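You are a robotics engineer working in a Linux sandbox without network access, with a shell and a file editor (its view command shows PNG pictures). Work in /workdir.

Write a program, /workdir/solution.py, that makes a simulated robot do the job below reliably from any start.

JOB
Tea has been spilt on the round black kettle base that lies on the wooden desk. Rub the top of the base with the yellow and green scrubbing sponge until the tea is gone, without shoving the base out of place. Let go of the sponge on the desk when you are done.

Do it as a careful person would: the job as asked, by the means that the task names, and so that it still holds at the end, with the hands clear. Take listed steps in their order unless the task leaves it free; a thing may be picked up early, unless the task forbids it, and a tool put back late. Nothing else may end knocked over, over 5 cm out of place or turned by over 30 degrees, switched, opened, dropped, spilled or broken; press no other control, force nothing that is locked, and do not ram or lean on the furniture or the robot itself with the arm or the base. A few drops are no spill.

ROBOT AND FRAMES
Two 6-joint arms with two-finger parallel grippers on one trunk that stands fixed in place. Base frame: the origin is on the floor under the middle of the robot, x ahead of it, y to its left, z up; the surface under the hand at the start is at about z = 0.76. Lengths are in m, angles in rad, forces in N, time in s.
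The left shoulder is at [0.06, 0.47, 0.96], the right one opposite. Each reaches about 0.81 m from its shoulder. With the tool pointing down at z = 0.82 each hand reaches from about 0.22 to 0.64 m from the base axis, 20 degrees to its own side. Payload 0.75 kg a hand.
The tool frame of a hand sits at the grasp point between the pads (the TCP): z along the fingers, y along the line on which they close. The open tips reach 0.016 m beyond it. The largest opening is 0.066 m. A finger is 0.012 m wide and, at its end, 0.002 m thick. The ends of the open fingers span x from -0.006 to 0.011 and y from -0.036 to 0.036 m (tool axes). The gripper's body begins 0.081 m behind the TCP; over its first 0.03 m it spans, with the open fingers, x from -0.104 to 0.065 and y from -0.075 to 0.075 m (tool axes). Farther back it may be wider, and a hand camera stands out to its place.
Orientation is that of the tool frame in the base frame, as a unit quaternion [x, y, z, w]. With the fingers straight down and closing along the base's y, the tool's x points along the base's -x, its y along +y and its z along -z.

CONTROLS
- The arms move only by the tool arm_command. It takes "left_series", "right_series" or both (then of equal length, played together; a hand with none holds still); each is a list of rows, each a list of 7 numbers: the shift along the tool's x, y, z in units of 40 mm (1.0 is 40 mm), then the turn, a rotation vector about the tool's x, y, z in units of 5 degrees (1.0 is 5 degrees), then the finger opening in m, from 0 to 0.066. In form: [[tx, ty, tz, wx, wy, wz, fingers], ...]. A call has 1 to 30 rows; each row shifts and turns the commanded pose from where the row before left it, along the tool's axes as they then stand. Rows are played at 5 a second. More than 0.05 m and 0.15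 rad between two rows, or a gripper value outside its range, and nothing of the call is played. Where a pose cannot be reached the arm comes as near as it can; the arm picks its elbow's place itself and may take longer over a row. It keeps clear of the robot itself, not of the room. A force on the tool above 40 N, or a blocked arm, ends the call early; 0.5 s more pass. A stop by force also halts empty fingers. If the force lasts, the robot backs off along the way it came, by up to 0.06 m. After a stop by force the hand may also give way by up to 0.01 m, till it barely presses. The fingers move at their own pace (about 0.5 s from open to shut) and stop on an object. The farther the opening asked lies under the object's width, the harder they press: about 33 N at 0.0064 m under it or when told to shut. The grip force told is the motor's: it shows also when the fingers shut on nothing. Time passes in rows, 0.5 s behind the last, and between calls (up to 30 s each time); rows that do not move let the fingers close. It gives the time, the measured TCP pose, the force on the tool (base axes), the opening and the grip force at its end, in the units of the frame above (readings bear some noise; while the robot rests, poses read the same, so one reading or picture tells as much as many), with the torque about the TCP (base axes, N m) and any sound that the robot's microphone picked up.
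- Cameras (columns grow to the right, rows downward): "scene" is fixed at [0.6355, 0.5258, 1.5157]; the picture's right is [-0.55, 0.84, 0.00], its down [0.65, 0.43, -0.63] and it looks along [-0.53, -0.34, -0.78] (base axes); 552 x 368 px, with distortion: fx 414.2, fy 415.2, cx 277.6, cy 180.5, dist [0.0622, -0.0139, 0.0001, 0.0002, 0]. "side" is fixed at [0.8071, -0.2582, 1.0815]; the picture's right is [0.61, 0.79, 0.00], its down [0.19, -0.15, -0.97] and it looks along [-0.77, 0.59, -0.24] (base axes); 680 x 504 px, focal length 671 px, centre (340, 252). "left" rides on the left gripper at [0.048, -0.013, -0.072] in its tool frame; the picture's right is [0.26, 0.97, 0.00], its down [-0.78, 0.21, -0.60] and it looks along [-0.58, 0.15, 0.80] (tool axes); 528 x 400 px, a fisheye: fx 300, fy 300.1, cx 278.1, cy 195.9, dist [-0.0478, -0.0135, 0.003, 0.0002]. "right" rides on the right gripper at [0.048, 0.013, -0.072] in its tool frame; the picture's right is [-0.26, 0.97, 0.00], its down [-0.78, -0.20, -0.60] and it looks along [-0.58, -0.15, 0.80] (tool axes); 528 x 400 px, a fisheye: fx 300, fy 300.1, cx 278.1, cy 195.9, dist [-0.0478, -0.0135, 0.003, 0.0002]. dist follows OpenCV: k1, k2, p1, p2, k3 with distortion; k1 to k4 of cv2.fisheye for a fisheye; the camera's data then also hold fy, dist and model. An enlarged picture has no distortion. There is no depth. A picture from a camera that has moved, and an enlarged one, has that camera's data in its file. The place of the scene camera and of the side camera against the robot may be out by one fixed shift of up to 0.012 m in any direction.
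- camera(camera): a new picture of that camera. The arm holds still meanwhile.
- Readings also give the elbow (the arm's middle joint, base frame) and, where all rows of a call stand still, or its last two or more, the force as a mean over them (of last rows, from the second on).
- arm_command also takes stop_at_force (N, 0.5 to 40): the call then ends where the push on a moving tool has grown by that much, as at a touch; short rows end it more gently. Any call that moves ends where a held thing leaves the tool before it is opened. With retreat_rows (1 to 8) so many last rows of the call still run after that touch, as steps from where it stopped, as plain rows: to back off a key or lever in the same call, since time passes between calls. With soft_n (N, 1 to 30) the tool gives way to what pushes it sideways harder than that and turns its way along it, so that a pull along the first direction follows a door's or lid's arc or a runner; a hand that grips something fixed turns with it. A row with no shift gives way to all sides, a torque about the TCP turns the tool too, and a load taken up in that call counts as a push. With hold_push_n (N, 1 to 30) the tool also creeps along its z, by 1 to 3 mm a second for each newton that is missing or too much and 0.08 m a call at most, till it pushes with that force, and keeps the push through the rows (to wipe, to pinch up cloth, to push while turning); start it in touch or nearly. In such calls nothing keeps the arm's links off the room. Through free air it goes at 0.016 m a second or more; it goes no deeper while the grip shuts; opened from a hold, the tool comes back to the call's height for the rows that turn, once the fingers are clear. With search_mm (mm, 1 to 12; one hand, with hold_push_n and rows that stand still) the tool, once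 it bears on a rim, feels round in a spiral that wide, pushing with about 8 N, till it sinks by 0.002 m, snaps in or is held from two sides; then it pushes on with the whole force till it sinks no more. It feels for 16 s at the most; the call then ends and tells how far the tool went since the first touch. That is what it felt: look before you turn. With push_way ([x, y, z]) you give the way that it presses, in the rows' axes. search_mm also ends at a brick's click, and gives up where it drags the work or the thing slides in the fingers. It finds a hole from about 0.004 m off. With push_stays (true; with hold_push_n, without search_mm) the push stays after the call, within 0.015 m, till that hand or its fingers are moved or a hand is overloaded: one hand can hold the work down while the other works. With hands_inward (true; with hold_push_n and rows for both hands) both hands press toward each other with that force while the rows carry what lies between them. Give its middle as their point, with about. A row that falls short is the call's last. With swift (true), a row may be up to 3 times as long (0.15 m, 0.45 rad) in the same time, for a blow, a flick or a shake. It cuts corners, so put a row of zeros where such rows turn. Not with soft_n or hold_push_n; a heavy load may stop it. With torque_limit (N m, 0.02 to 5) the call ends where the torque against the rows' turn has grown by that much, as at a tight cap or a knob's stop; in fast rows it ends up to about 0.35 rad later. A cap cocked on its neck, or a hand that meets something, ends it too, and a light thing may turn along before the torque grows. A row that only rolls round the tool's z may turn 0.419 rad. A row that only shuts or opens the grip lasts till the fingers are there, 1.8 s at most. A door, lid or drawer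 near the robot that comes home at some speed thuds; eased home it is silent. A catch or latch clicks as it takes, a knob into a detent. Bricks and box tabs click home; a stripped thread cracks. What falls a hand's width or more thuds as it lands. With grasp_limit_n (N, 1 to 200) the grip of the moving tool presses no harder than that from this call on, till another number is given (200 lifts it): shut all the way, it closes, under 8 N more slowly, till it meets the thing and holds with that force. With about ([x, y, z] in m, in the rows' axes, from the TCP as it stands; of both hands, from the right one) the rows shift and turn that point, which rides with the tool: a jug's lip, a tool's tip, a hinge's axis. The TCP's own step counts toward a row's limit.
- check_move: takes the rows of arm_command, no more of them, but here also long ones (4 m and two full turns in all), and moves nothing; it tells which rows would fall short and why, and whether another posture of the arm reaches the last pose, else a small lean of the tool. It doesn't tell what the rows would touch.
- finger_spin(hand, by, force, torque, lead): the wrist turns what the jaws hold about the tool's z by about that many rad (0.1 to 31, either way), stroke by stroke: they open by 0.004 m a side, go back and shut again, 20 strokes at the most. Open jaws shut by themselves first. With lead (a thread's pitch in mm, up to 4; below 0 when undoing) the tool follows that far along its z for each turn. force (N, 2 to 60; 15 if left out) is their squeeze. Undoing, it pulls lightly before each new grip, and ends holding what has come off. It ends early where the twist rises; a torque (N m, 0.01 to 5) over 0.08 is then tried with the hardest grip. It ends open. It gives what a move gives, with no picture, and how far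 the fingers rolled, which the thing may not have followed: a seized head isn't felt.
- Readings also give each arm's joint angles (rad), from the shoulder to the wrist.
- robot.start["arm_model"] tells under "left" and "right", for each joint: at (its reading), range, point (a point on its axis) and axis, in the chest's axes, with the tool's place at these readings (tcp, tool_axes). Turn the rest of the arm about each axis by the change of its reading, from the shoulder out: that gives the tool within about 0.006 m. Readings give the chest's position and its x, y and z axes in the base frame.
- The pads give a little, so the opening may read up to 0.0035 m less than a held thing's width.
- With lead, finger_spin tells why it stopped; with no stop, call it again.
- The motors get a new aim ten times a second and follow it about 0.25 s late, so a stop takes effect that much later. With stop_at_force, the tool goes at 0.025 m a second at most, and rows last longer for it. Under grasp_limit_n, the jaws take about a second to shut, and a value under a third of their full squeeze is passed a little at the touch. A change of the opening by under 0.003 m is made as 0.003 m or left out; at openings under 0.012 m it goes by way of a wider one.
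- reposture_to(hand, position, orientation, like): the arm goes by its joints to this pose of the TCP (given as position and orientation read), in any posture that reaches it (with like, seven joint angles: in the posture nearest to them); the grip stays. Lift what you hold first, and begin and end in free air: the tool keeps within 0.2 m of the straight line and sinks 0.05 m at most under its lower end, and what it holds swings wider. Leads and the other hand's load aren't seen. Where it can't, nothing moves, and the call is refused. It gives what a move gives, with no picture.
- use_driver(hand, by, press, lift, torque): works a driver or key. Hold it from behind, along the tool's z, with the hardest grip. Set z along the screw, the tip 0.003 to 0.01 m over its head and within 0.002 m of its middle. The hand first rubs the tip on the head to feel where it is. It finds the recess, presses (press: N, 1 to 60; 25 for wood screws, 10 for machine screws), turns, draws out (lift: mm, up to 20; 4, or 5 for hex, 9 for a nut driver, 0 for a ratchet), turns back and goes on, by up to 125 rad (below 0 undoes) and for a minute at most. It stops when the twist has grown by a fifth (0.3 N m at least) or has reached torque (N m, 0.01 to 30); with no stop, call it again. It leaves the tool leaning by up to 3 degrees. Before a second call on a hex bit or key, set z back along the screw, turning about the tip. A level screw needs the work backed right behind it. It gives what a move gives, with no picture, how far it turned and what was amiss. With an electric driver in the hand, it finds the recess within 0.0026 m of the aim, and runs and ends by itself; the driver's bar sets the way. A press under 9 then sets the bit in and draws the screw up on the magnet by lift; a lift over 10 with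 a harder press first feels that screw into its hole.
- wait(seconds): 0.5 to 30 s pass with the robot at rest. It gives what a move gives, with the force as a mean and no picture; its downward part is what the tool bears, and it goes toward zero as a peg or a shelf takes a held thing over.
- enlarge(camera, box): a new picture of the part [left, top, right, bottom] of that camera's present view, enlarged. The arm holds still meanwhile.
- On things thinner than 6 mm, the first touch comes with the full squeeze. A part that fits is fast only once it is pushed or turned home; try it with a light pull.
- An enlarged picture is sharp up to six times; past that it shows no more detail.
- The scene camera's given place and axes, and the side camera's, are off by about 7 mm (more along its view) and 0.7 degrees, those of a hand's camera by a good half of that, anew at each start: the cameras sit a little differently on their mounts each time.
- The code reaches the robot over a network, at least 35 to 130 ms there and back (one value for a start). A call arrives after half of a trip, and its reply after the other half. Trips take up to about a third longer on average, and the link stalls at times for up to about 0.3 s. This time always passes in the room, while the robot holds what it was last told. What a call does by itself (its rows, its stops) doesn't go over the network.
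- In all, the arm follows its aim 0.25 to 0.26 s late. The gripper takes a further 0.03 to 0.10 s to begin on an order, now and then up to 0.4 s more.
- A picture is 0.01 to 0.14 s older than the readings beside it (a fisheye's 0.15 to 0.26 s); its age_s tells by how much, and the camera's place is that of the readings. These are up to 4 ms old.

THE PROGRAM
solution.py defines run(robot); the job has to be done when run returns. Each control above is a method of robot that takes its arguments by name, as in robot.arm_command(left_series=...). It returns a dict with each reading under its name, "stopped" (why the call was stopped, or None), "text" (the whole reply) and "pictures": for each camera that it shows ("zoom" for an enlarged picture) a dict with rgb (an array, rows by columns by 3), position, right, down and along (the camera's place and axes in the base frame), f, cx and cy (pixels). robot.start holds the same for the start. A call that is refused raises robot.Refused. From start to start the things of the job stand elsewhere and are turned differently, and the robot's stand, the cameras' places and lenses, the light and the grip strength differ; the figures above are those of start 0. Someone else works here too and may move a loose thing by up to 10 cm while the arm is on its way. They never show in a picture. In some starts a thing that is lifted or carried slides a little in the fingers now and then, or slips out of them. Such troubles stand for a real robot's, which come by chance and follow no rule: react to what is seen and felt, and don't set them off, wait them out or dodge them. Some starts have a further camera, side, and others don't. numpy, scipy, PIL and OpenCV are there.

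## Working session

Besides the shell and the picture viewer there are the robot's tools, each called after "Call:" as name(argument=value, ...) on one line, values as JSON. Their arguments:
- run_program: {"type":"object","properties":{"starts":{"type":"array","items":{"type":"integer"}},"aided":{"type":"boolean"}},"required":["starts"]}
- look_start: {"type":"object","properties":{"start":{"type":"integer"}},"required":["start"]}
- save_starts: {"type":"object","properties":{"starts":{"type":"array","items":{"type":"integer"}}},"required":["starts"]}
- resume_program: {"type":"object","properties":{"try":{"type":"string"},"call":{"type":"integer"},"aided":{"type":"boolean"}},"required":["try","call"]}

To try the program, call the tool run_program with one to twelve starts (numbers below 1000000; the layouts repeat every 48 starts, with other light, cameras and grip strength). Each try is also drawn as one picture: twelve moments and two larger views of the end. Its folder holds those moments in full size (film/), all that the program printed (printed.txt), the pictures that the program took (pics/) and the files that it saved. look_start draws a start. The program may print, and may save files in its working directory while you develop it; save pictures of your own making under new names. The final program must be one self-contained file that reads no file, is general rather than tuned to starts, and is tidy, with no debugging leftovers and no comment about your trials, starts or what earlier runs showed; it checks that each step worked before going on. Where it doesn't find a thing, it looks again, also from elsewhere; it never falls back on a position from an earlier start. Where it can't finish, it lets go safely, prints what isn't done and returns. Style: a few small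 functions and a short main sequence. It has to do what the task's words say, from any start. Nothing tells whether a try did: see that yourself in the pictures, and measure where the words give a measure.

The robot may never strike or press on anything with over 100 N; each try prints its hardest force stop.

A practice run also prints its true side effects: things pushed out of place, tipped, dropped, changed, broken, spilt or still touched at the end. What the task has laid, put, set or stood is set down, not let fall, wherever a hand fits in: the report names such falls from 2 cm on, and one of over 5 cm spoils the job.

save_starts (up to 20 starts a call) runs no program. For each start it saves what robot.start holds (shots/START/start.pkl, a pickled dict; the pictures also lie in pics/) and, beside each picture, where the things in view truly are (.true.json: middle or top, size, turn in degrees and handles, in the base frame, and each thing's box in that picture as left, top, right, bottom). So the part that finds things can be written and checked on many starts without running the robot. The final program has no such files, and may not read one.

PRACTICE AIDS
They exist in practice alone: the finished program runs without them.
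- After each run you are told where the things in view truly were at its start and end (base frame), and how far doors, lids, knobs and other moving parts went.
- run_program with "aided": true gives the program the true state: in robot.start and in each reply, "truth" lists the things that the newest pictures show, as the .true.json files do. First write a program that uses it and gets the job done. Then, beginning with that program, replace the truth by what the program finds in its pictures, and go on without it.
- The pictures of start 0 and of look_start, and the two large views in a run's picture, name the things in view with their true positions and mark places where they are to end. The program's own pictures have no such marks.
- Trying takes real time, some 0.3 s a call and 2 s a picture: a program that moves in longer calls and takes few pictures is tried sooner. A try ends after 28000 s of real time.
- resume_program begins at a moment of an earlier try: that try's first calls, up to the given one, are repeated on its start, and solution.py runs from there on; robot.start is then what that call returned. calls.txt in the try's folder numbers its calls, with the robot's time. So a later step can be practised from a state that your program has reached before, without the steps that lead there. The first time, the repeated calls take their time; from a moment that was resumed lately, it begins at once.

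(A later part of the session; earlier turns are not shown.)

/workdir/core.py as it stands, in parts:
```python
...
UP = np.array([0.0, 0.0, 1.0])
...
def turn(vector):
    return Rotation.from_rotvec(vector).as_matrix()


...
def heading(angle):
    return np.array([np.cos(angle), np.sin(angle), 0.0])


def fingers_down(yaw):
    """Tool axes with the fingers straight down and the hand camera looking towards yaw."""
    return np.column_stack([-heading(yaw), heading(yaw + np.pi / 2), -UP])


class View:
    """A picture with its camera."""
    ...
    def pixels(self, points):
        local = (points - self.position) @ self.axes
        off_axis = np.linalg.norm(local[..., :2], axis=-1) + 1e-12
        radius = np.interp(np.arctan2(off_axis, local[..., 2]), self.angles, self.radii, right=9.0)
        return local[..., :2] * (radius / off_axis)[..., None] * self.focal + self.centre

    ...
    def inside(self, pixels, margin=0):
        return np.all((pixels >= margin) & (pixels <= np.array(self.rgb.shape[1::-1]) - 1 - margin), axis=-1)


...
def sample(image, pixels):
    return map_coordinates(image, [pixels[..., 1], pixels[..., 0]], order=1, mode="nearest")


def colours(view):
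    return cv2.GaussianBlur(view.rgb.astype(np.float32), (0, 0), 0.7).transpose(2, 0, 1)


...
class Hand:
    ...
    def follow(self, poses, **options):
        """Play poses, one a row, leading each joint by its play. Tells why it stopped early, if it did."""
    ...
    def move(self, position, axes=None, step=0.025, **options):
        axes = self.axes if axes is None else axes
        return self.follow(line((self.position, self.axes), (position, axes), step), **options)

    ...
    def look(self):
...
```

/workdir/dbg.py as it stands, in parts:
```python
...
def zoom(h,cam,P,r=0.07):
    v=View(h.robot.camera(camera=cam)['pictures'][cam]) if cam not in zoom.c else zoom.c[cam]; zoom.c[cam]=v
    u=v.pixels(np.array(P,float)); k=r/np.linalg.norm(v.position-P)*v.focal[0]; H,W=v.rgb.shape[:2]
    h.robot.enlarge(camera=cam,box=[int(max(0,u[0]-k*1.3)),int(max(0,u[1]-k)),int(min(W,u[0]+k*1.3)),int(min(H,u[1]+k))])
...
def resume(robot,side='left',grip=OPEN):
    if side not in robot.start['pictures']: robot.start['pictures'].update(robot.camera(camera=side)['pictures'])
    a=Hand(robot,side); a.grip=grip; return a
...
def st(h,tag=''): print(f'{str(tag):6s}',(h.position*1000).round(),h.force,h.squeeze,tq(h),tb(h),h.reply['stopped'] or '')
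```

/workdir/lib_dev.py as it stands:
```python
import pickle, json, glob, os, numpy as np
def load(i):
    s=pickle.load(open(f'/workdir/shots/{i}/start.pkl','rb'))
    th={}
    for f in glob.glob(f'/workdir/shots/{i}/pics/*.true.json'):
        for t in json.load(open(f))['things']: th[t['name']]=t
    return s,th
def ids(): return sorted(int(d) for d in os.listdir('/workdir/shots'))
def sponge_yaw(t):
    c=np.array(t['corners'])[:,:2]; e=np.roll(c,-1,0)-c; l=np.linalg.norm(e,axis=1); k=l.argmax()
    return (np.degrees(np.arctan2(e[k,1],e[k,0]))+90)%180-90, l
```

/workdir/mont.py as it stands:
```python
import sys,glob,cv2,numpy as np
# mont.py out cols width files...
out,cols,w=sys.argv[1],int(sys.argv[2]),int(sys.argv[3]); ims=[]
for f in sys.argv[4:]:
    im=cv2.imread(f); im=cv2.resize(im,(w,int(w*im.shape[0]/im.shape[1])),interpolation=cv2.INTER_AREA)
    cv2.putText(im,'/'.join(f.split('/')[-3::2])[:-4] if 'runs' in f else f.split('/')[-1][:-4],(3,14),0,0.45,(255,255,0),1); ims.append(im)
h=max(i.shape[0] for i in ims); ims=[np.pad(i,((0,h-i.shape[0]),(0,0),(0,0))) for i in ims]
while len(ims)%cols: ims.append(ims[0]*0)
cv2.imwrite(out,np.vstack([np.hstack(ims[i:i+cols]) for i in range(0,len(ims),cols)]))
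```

```bash
cd /workdir && python3 - <<'E'
from lib_dev import *
s,t=load(3)
print(s.keys()); print(s['arm_model']['left']); print(s['text'][:1500] if 'text' in s else '')
E
```

```text
dict_keys(['stopped', 'text', 't', 'left_position', 'left_orientation', 'left_contact_force', 'left_torque', 'left_opening', 'left_finger_force', 'left_joint angles', 'left_elbow', 'right_position', 'right_orientation', 'right_contact_force', 'right_torque', 'right_opening', 'right_finger_force', 'right_joint angles', 'right_elbow', 'chest position', 'chest axes', 'pictures', 'arm_model'])
{'at': [0.4962, 0.19321, 0.0, 1.57533, -0.00052, 1.38579, 0.49323], 'range': [[-3.05433, 3.05433], [-1.81514, 1.22173], [0.0, 0.0], [0.03491, 3.10669], [-3.05433, 3.05433], [-1.8326, 2.19911], [-3.05433, 3.05433]], 'point': [[0.06, 0.47, -0.048], [0.06, 0.47, 0.0], [0.06, 0.47, 0.0], [0.1621, 0.4147, 0.283], [0.3345, 0.3214, 0.2437], [0.4208, 0.2747, 0.224], [0.4196, 0.2754, 0.1193]], 'axis': [[0.0, 0.0, -1.0], [0.476, 0.8794, 0.0], [0.0, 0.0, 0.0], [0.476, 0.8794, 0.0], [-0.8623, 0.4668, 0.1966], [0.4761, 0.8794, 0.0005], [0.011, -0.0065, 0.9999]], 'slides': [False, False, False, False, False, False, False], 'tcp': [0.4186, 0.276, 0.0243], 'tool_axes': [[-0.9999, 0.0021, 0.0102], [0.0022, 1.0, 0.0065], [-0.0102, 0.0065, -0.9999]]}
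t: 0.0
left_position: [0.4187, 0.276, 0.9844]
left_orientation: [0.001, 1.0, 0.004, -0.005]
left_contact_force: [-0.1, 0.5, 0.9]
left_torque: [0.08, 0.04, 0.0]
left_opening: 0.066
left_finger_force: 0.1
left_joint angles: [0.496, 0.194, 0.0, 1.576, 0.0, 1.386, 0.494]
left_elbow: [0.1621, 0.4151, 1.2431]
right_position: [0.3525, -0.0362, 1.032]
right_orientation: [0.0, 1.0, -0.007, -0.004]
right_contact_force: [1.4, 2.7, 1.1]
right_torque: [-0.01, 0.04, 0.01]
right_opening: 0.066
right_finger_force: 0.1
right_joint angles: [0.977, 0.689, 0.0, 0.618, 0.0, 1.85, 0.976]
right_elbow: [0.192, -0.2742, 1.1541]
chest position: [0.0001, 0.0, 0.9599]
chest axes: [[1.0, -0.0002, 0.0], [0.0002, 1.0, 0.0], [0.0, 0.0, 1.0]]
```

```bash
cd /workdir && cat runs/016_start3/printed.txt | cut -c1-200; python3 mont.py my/a.png 4 480 runs/016_start3/pics/0{28,30,32,35,37,39,41}_left.png runs/016_start3/pics/054_zoom.png; ls runs; ls runs/009_start3/pics
```

```text
(array([0.4824, 0.12  , 0.8198]), array([[-0.9664,  0.    ,  0.2571],
       [ 0.    ,  1.    ,  0.    ],
       [-0.2571,  0.    , -0.9664]]))
       [482. 117. 849.] [-14.2  12.6   2.7] 8.4 ([483, 116, 835], 861) ([440, 120, 771], -90.0, 0) 
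0.006  [482. 122. 826.] [-2.5  1.4  3.5] 8.6 ([484, 121, 813], 838) ([440, 120, 771], -90.0, 0) 
       [[527, 89, 811], [527, 153, 811], [439, 151, 815], [439, 91, 814]]
0.003  [482. 120. 823.] [-3.5  5.   3.7] 8.6 ([483, 119, 809], 835) ([440, 120, 771], -90.0, 0) 
       [[526, 87, 808], [527, 150, 807], [439, 148, 811], [438, 89, 811]]
0      [482. 120. 820.] [ 2.7 -2.1  5.1] 8.5 ([483, 118, 806], 832) ([440, 120, 771], -90.0, 0) 
       [[526, 87, 805], [527, 151, 804], [439, 148, 808], [438, 88, 808]]
-0.003 [482. 119. 817.] [ 3.1 -4.3  6. ] 8.5 ([483, 118, 804], 829) ([440, 120, 771], -90.0, 0) 
       [[526, 86, 802], [527, 150, 801], [439, 148, 806], [438, 88, 806]]
-0.006 [482. 121. 815.] [ 3.2 -3.7  6.3] 8.2 ([484, 119, 802], 827) ([440, 120, 771], -90.0, 0) 
       [[527, 88, 800], [527, 152, 799], [439, 148, 805], [439, 89, 805]]
near   [421. 120. 817.] [ 13.3 -12.6  -3.8] 8.6 ([423, 119, 803], 830) ([440, 120, 771], -90.0, 0) 
back   [476. 119. 814.] [-15.1  13.4   1.7] 8.3 ([477, 117, 801], 825) ([440, 120, 771], -90.0, 0) 
004_start3
005_start3
006_start3
006_start5
007_start5
008_start3
009_start3
010_start3
011_start3
012_start3
013_start3
014_start3
015_start3
016_start3
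000_left.json
000_left.png
000_right.json
000_right.png
000_scene.json
000_scene.png
000_side.json
000_side.png
004_left.json
004_left.png
006_left.json
006_left.png
008_left.json
008_left.png
010_left.json
010_left.png
013_left.json
013_left.png
015_left.json
015_left.png
017_left.json
017_left.png
019_left.json
019_left.png
022_left.json
022_left.png
024_left.json
024_left.png
026_left.json
026_left.png
027_zoom.json
027_zoom.png
029_left.json
029_left.png
032_left.json
032_left.png
034_left.json
034_left.png
036_left.json
036_left.png
038_left.json
038_left.png
```

View /workdir/my/a.png

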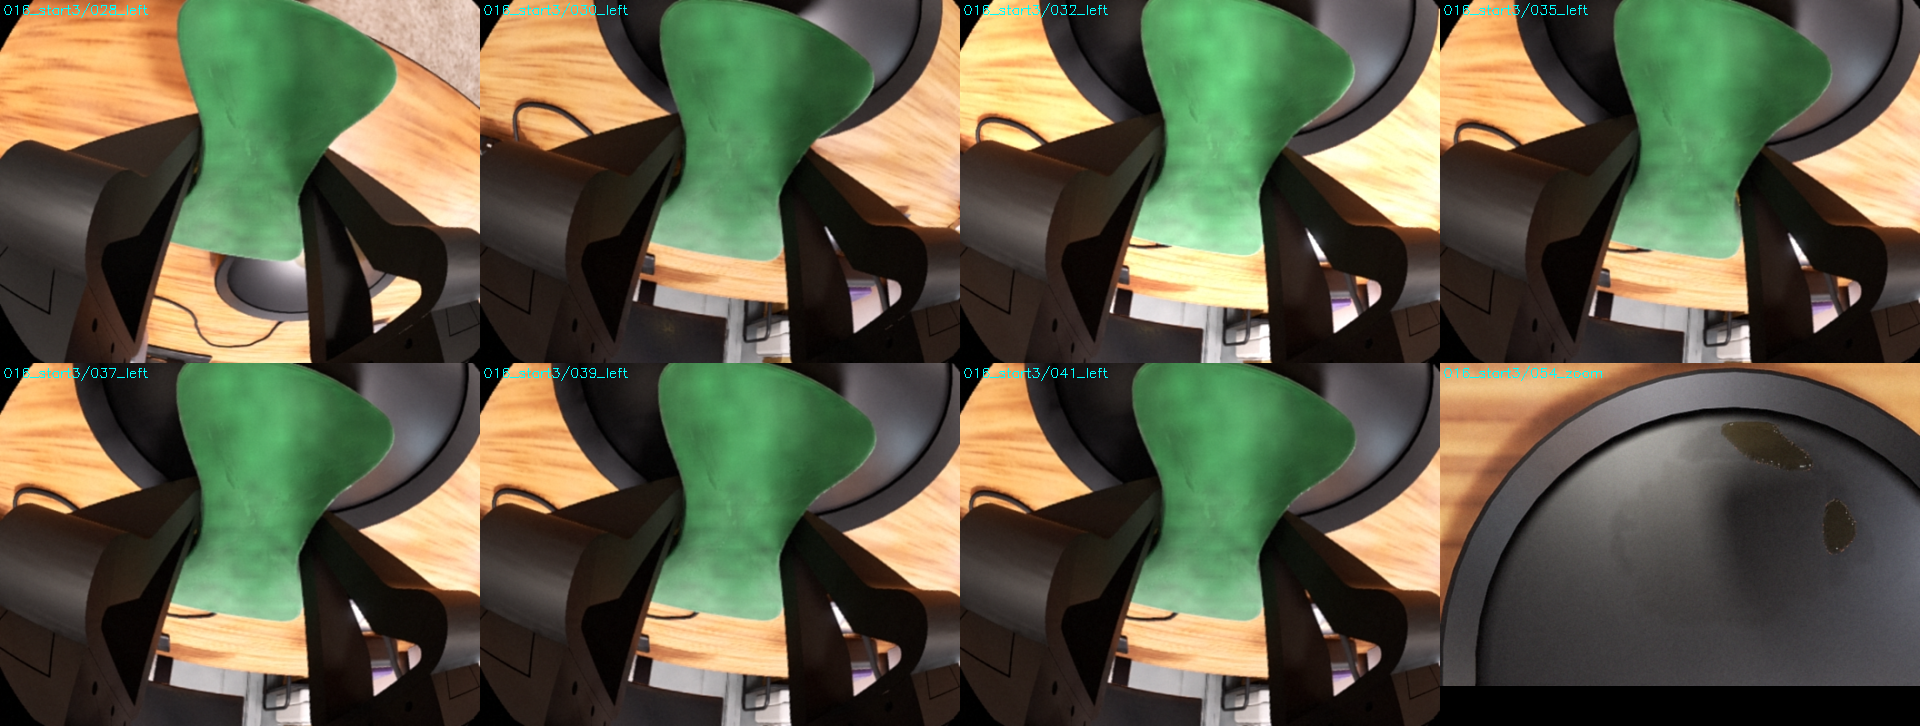

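```bash
cd /workdir && python3 - <<'E'
import cv2,numpy as np
a=cv2.imread('runs/016_start3/pics/054_zoom.png'); b=cv2.imread('runs/016_start3/pics/052_zoom.png'); print(a.shape,b.shape)
f=lambda a: np.clip((a.astype(float)-30)*2.6,0,255).astype(np.uint8)
h=min(a.shape[0],b.shape[0])
cv2.imwrite('my/a.png',np.hstack([f(a)[:h],f(b)[:h]]))
E
cat runs/016_start3/calls.txt | tail -12 | cut -c1-200
```

```text
(372, 552, 3) (504, 680, 3)
35 28.8 s camera
36 28.9 s camera
37 29.0 s enlarge
38 32.9 s arm_command
39 33.0 s enlarge
40 36.6 s arm_command
41 36.8 s enlarge
42 38.1 s arm_command
43 40.1 s arm_command
44 40.2 s enlarge
45 40.4 s camera
46 40.5 s enlarge
```

View /workdir/my/a.png

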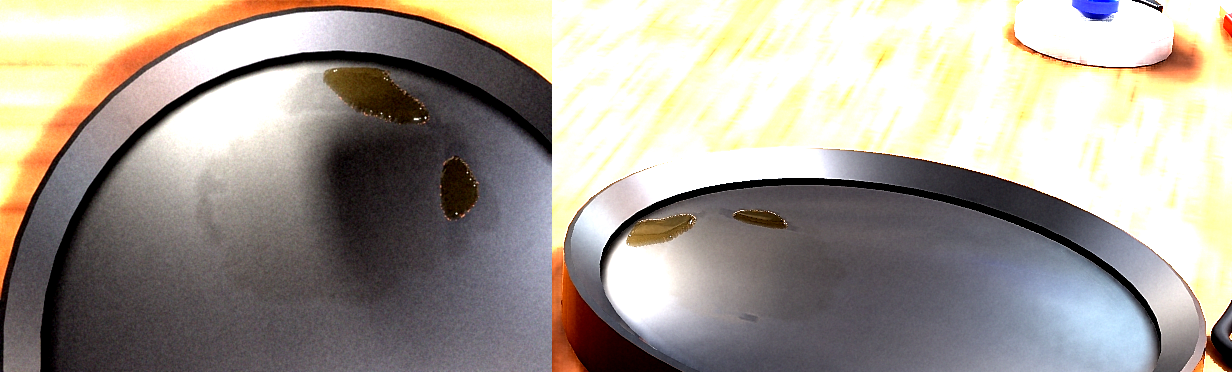

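```bash
cd /workdir && cat > solution.py <<'E'
import sys; sys.path.insert(0,'/workdir')
from dbg import *
def run(robot):
    a=resume(robot,grip=0.035); a.lag[1]=-0.02
    C=np.array([0.442,0.12,0.777]); pitch=0.30; END=np.array([0.004+0.043,0,0.029])
    def P(al,r,dz):
        R=fingers_down(al)@turn([0,-pitch,0]); return C-heading(al)*r+UP*dz-R@END,R
    a.move(P(0,0,0.03)[0],P(0,0,0)[1]); st(a); a.look()
    for dz in (0.006,0.003,0,-0.003,-0.006,-0.009,-0.012,-0.015):
        a.move(*P(0,0,dz),step=0.006); st(a,dz); a.look()
    for dz in (-0.012,):
        a.follow([P(0,r,dz) for r in np.arange(0.004,0.0721,0.004)]); st(a,'near'); a.look(); zoom(a,'side',[0.42,0.12,0.79],0.08)
        a.follow([P(al,0.072,dz) for al in np.arange(0,-0.9,-0.05)]); st(a,'arc-'); a.look(); zoom(a,'side',[0.42,0.12,0.79],0.08)
        a.follow([P(al,0.072,dz) for al in np.arange(-0.9,0.6,0.05)]); st(a,'arc+'); a.look(); zoom(a,'side',[0.42,0.12,0.79],0.08)
        a.follow([P(0.6,r,dz) for r in np.arange(0.068,0.0,-0.004)]); st(a,'back'); a.look()
    a.move(*P(0,0,0.02)); a.look()
    a.move(a.position+[-0.15,0,0.05]); zoom(a,'side',[0.44,0.12,0.79],0.08); zoom(a,'scene',[0.42,0.12,0.78],0.06)
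E
```

```text
(no output)
```

Call:
resume_program(try="009_start3", call=23, aided=true)

```text
start 3: the program ran to its end; ended at 57 s after 37 calls; force stops 0; side effects: sponge is still touched; picture: runs/017_start3/film.png
truly, at the start (base frame, m): sponge middle [0.29, 0.03, 0.776]; gooseneck holder middle [0.493, 0.389, 0.801], turned -90.0 degrees; soldering iron middle [0.591, 0.463, 0.869], turned -6.0 degrees; kettle base middle [0.44, 0.12, 0.771], turned -90.0 degrees; usb stick middle [0.534, 0.449, 0.764], turned 110.0 degrees; parts bag middle [0.635, 0.29, 0.77], turned -75.0 degrees; iron cord middle [0.604, 0.127, 0.795]; small measuring cup middle [0.625, 0.415, 0.785], turned -90.0 degrees; needle-nose pliers middle [0.456, 0.498, 0.765], turned -140.0 degrees; cordless drill trigger middle [0.74, 0.357, 0.935], slid to -0.0 (shut 0.0, open 0.008); screwdriver middle [0.667, 0.506, 1.055], turned -90.0 degrees; cordless drill middle [0.74, 0.334, 0.885], turned 180.0 degrees; soldering station power switch middle [0.61, -0.154, 0.819], turned to -12.0 degrees (shut -12.0, open 12.0); drill chuck middle [0.74, 0.427, 0.982], turned to -0.0 degrees (shut 0.0, open 360.0); soldering station heat dial middle [0.606, -0.116, 0.788], turned to 0.0 degrees (shut 0.0, open 180.0); solder reel middle [0.562, -0.21, 0.796], turned -90.0 degrees
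truly, at the end (base frame, m): sponge middle [0.331, 0.124, 0.872]; kettle base middle [0.422, 0.094, 0.771], turned -60.0 degrees; iron cord middle [0.604, 0.127, 0.795]; gooseneck holder middle [0.493, 0.389, 0.801], turned -90.0 degrees; parts bag middle [0.635, 0.29, 0.77], turned -75.0 degrees; soldering station heat dial middle [0.606, -0.116, 0.788], turned to 0.0 degrees (shut 0.0, open 180.0); flux brush middle [0.515, -0.51, 0.769], turned -90.0 degrees; lithium cell middle [0.548, -0.431, 0.769], turned -85.0 degrees; soldering station power switch middle [0.61, -0.154, 0.819], turned to -12.0 degrees (shut -12.0, open 12.0); usb stick middle [0.534, 0.449, 0.764], turned 110.0 degrees; driver board middle [0.555, -0.31, 0.764], turned -82.0 degrees; soldering iron middle [0.591, 0.463, 0.869], turned -6.0 degrees; test cradle clamp middle [0.6, -0.543, 0.847], turned to 105.0 degrees (shut 0.0, open 105.0); needle-nose pliers middle [0.456, 0.498, 0.765], turned -140.0 degrees; solder reel middle [0.562, -0.21, 0.796], turned -90.0 degrees; soldering station middle [0.673, -0.11, 0.805], turned -90.0 degrees
truly, parts that move: cordless drill trigger slides from 0 (shut) to 8 (open) mm: -0 at the start, -0 to -0 on the way, -0 at the end; soldering station power switch turns from -12 (shut) to 12 (open) degrees: -12 at the start, -12 to -12 on the way, -12 at the end; drill chuck turns from 0 (shut) to 360 (open) degrees: -0 at the start, -0 to -0 on the way, -0 at the end; soldering station heat dial turns from 0 (shut) to 180 (open) degrees: 0 at the start, 0 to 0 on the way, 0 at the end; test cradle clamp turns from 0 (shut) to 105 (open) degrees: 105 at the start, 105 to 105 on the way, 105 at the end
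       [478. 117. 848.] [-13.4  12.4   2.9] 8.4 ([480, 115, 834], 862) ([440, 120, 771], -90.0, 0) 
0.006  [480. 121. 825.] [ 1.4 -2.8  4.9] 8.6 ([482, 120, 812], 839) ([440, 120, 771], -90.0, 0) 
0.003  [478. 120. 821.] [ 4.7 -3.1  5. ] 8.6 ([480, 119, 808], 835) ([440, 120, 771], -90.0, 0) 
0      [478. 120. 819.] [ 2.6 -3.9  5.2] 8.5 ([480, 119, 805], 832) ([440, 120, 771], -90.0, 0) 
-0.003 [478. 121. 816.] [-5.5  7.2  4. ] 9.0 ([480, 119, 803], 829) ([440, 120, 771], -90.0, 0) 
-0.006 [478. 120. 814.] [ 3.2 -3.1  6.6] 8.3 ([480, 119, 801], 827) ([440, 120, 771], -90.0, 0) 
-0.009 [478. 120. 811.] [ 4.4 -2.2  7.2] 8.7 ([480, 118, 799], 824) ([440, 120, 771], -90.0, 0) 
-0.012 [480. 120. 807.] [ 2.6 -2.5  7. ] 8.7 ([481, 119, 797], 820) ([440, 120, 771], -90.0, 0) 
-0.015 [480. 121. 806.] [ 6.6 -3.4  7.5] 8.5 ([481, 119, 796], 819) ([440, 120, 771], -90.0, 0) 
near   [408. 120. 809.] [ 13.  -12.8  -2.7] 8.7 ([410, 118, 798], 823) ([379, 120, 771], -89.0, 0) 
arc-   [416. 144. 808.] [-7.6  4.7 -1.6] 8.9 ([414, 140, 796], 819) ([391, 154, 772], -99.0, 0) 
arc+   [410. 101. 804.] [-9.8 14.5  4.3] 8.7 ([409, 102, 795], 816) ([390, 78, 771], -60.0, 0) 
back   [466. 134. 806.] [-13.4  11.    4.7] 8.4 ([466, 132, 796], 818) ([422, 94, 771], -60.0, 0)
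```

```bash
cd /workdir && ls runs/017_start3/pics/*.png | xargs -n1 basename | tr '\n' ' '; cat > flow.py <<'E'
import sys,glob,json
from core import *
np.set_printoptions(precision=2,suppress=True,linewidth=170)
def loadview(f):
    c=json.load(open(f[:-4]+'.json')); c['rgb']=cv2.imread(f)[...,::-1].copy(); return c
if __name__=='__main__':
    fs=sorted(glob.glob(sys.argv[1]+'/pics/*_left.png'))[int(sys.argv[2]):]
    print(json.load(open(fs[0][:-4]+'.json')).keys())
    def edges(f):
        im=cv2.imread(f)[...,::-1].astype(np.float32); im=cv2.GaussianBlur(im,(0,0),0.8)
        m=((im[...,1]>1.12*im[...,0])&(im[...,1]>1.08*im[...,2])&(im[...,1]>20))
        far=m[200:,215:305].sum(0).mean()+200; near=m[:120,300:400].sum(0).mean()
        right=m[60:110,300:].sum(1).mean(); left=m[20:90,:300].sum(1).mean()
        return np.array([far,near,right,left])
    e0=edges(fs[0])
    for f in fs: print(f[-12:],edges(f)-e0)
E
python3 flow.py runs/017_start3 1; python3 flow.py runs/016_start3 1;  python3 mont.py my/a.png 5 380 $(ls runs/017_start3/pics/*.png | tail -n 14 | grep -v -e _side -e _scene)
```

```text
028_left.png 030_left.png 032_left.png 035_left.png 037_left.png 039_left.png 041_left.png 043_left.png 045_left.png 048_left.png 050_left.png 051_side.png 052_zoom.png 055_left.png 056_zoom.png 060_left.png 061_zoom.png 064_left.png 066_left.png 068_zoom.png 069_scene.png 070_zoom.png dict_keys(['position', 'right', 'down', 'along', 'f', 'cx', 'cy', 'fy', 'dist', 'model', 'age_s'])
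030_left.png [0. 0. 0. 0.]
032_left.png [-3.42 11.9   1.3   1.81]
035_left.png [-2.08 11.28 -0.52  5.71]
037_left.png [-4.64 11.81  2.98  2.77]
039_left.png [-2.19  9.25  2.66 10.93]
041_left.png [-2.8   6.5   5.54 11.89]
043_left.png [-2.9   1.41  7.28 14.39]
045_left.png [-3.92 -5.41  5.8  21.1 ]
048_left.png [-3.6  -7.53  4.84 24.36]
050_left.png [-2.39  0.7   8.4  16.56]
055_left.png [-4.7  -5.25  5.94 37.07]
060_left.png [-5.27 -5.47  1.04 -2.61]
064_left.png [-6.52 -0.65 10.4  18.4 ]
066_left.png [-0.94  9.8   3.28  4.16]
dict_keys(['position', 'right', 'down', 'along', 'f', 'cx', 'cy', 'fy', 'dist', 'model', 'age_s'])
030_left.png [0. 0. 0. 0.]
032_left.png [-5.49  8.32 -0.82 -2.14]
035_left.png [-1.44  6.55 -3.48  5.73]
037_left.png [-2.3   7.47 -0.92  2.5 ]
039_left.png [-3.56  6.83  1.58  0.54]
041_left.png [-2.92  5.76  1.64  6.86]
```

View /workdir/my/a.png

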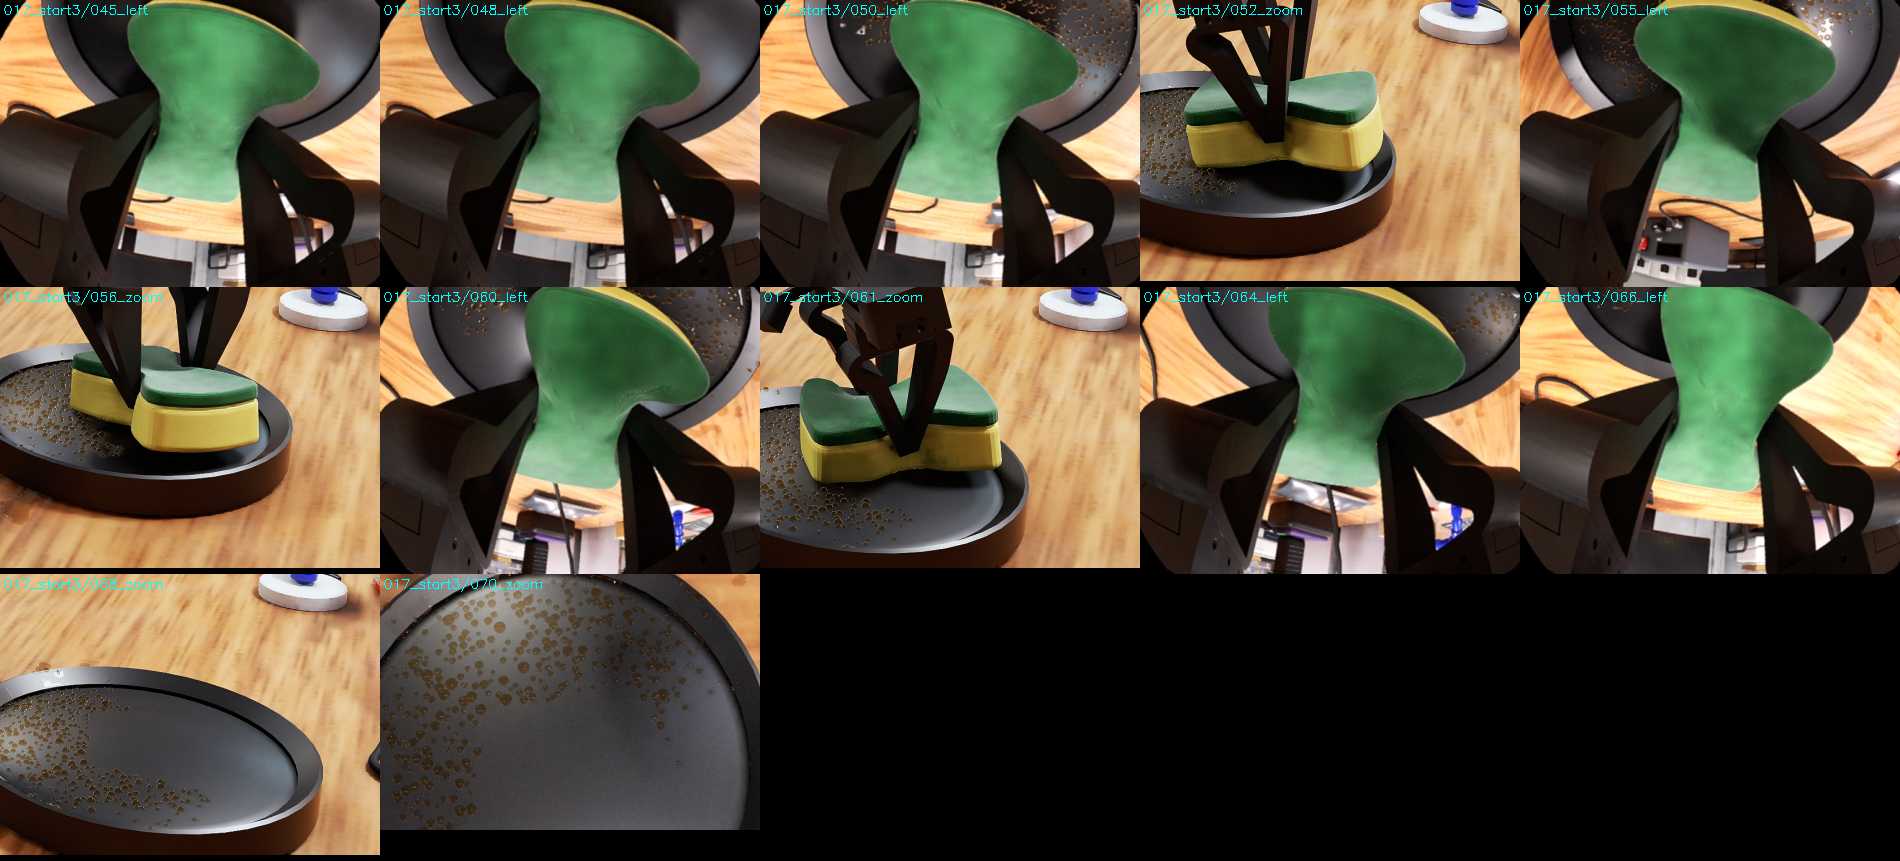

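```bash
cd /workdir && cat > /tmp/s.py <<'E'
import sys; sys.path.insert(0,'/workdir')
from lib_dev import *
from core import *
np.set_printoptions(precision=2,suppress=True,linewidth=170)
rows={k:[] for k in ('wood','dish','green')}
for i in ids():
    s,t=load(i); b=t.get('kettle base'); sp=t['sponge']
    for cam,p in s['pictures'].items():
        v=View(p); im=colours(v)
        def get(P):
            u=v.pixels(P); ok=v.inside(u,3)
            return np.array([sample(c,u[ok]) for c in im]).T
        an=np.linspace(0,6.28,40)
        if b:
            c=np.array(b['centre']); ring=lambda r,z: np.c_[c[0]+r*np.cos(an),c[1]+r*np.sin(an),an*0+z]
            w=get(ring(0.15,0.76)); d=get(np.r_[ring(0.02,0.777),ring(0.05,0.777)])
            if cam in('scene','side'):
                if len(w)>20: rows['wood'].append([i,*np.median(w,0)])
                if len(d)>40: rows['dish'].append([i,*np.median(d,0)])
        g=get(np.array([sp['centre'][:2]+[0.79]]))
        if len(g) and cam in('scene','side'): rows['green'].append([i,*g[0]])
for k,r in rows.items():
    r=np.array(r); R,G,B=r[:,1:].T
    print(k,len(r))
    for n,f in dict(R=R,G=G,B=B,RB=R-B,sat=(R-B)/R,GR=G/R,GB=G/B).items(): print('  ',n,np.percentile(f,[0,5,25,50,75,95,100]))
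E
python3 /tmp/s.py; python3 mont.py my/a.png 8 245 $(for i in 0 1 2 6 9 12 16 22 24 30 37 46; do ls shots/$i/pics/*.png; done)
```

```text
wood 88
   R [ 93.92 185.54 214.62 228.69 237.76 252.01 253.61]
   G [ 67.72 144.2  164.47 181.05 189.13 211.46 219.81]
   B [ 42.87  84.67 113.66 133.2  145.36 166.26 182.96]
   RB [ -1.89  67.66  83.85  97.05 109.65 126.23 148.84]
   sat [-0.01  0.29  0.37  0.43  0.48  0.57  0.63]
   GR [0.67 0.71 0.76 0.79 0.82 0.87 1.04]
   GB [1.03 1.19 1.3  1.41 1.48 1.69 1.86]
dish 105
   R [ 27.69  48.14  61.53  77.02 106.07 141.16 164.11]
   G [ 23.92  46.65  57.41  72.88  97.57 124.67 155.49]
   B [ 22.08  47.76  59.28  72.89  95.18 119.71 155.05]
   RB [-21.83  -5.89  -0.35   5.67  12.12  25.82  47.06]
   sat [-0.23 -0.08 -0.01  0.06  0.15  0.23  0.31]
   GR [0.8  0.84 0.9  0.93 0.97 1.01 1.1 ]
   GB [0.89 0.91 0.95 1.   1.05 1.14 1.24]
green 116
   R [ 27.88  59.66  76.75  98.75 124.86 154.92 177.45]
   G [ 54.57 117.14 138.37 153.65 168.69 192.08 218.11]
   B [ 30.94  68.35  86.57 108.47 129.19 163.05 174.86]
   RB [-22.09 -18.66 -14.49  -9.26  -3.45   6.93  20.46]
   sat [-0.31 -0.26 -0.15 -0.09 -0.04  0.06  0.15]
   GR [1.09 1.2  1.35 1.53 1.83 2.05 2.23]
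   GB [1.15 1.18 1.28 1.41 1.6  1.75 1.84]
```

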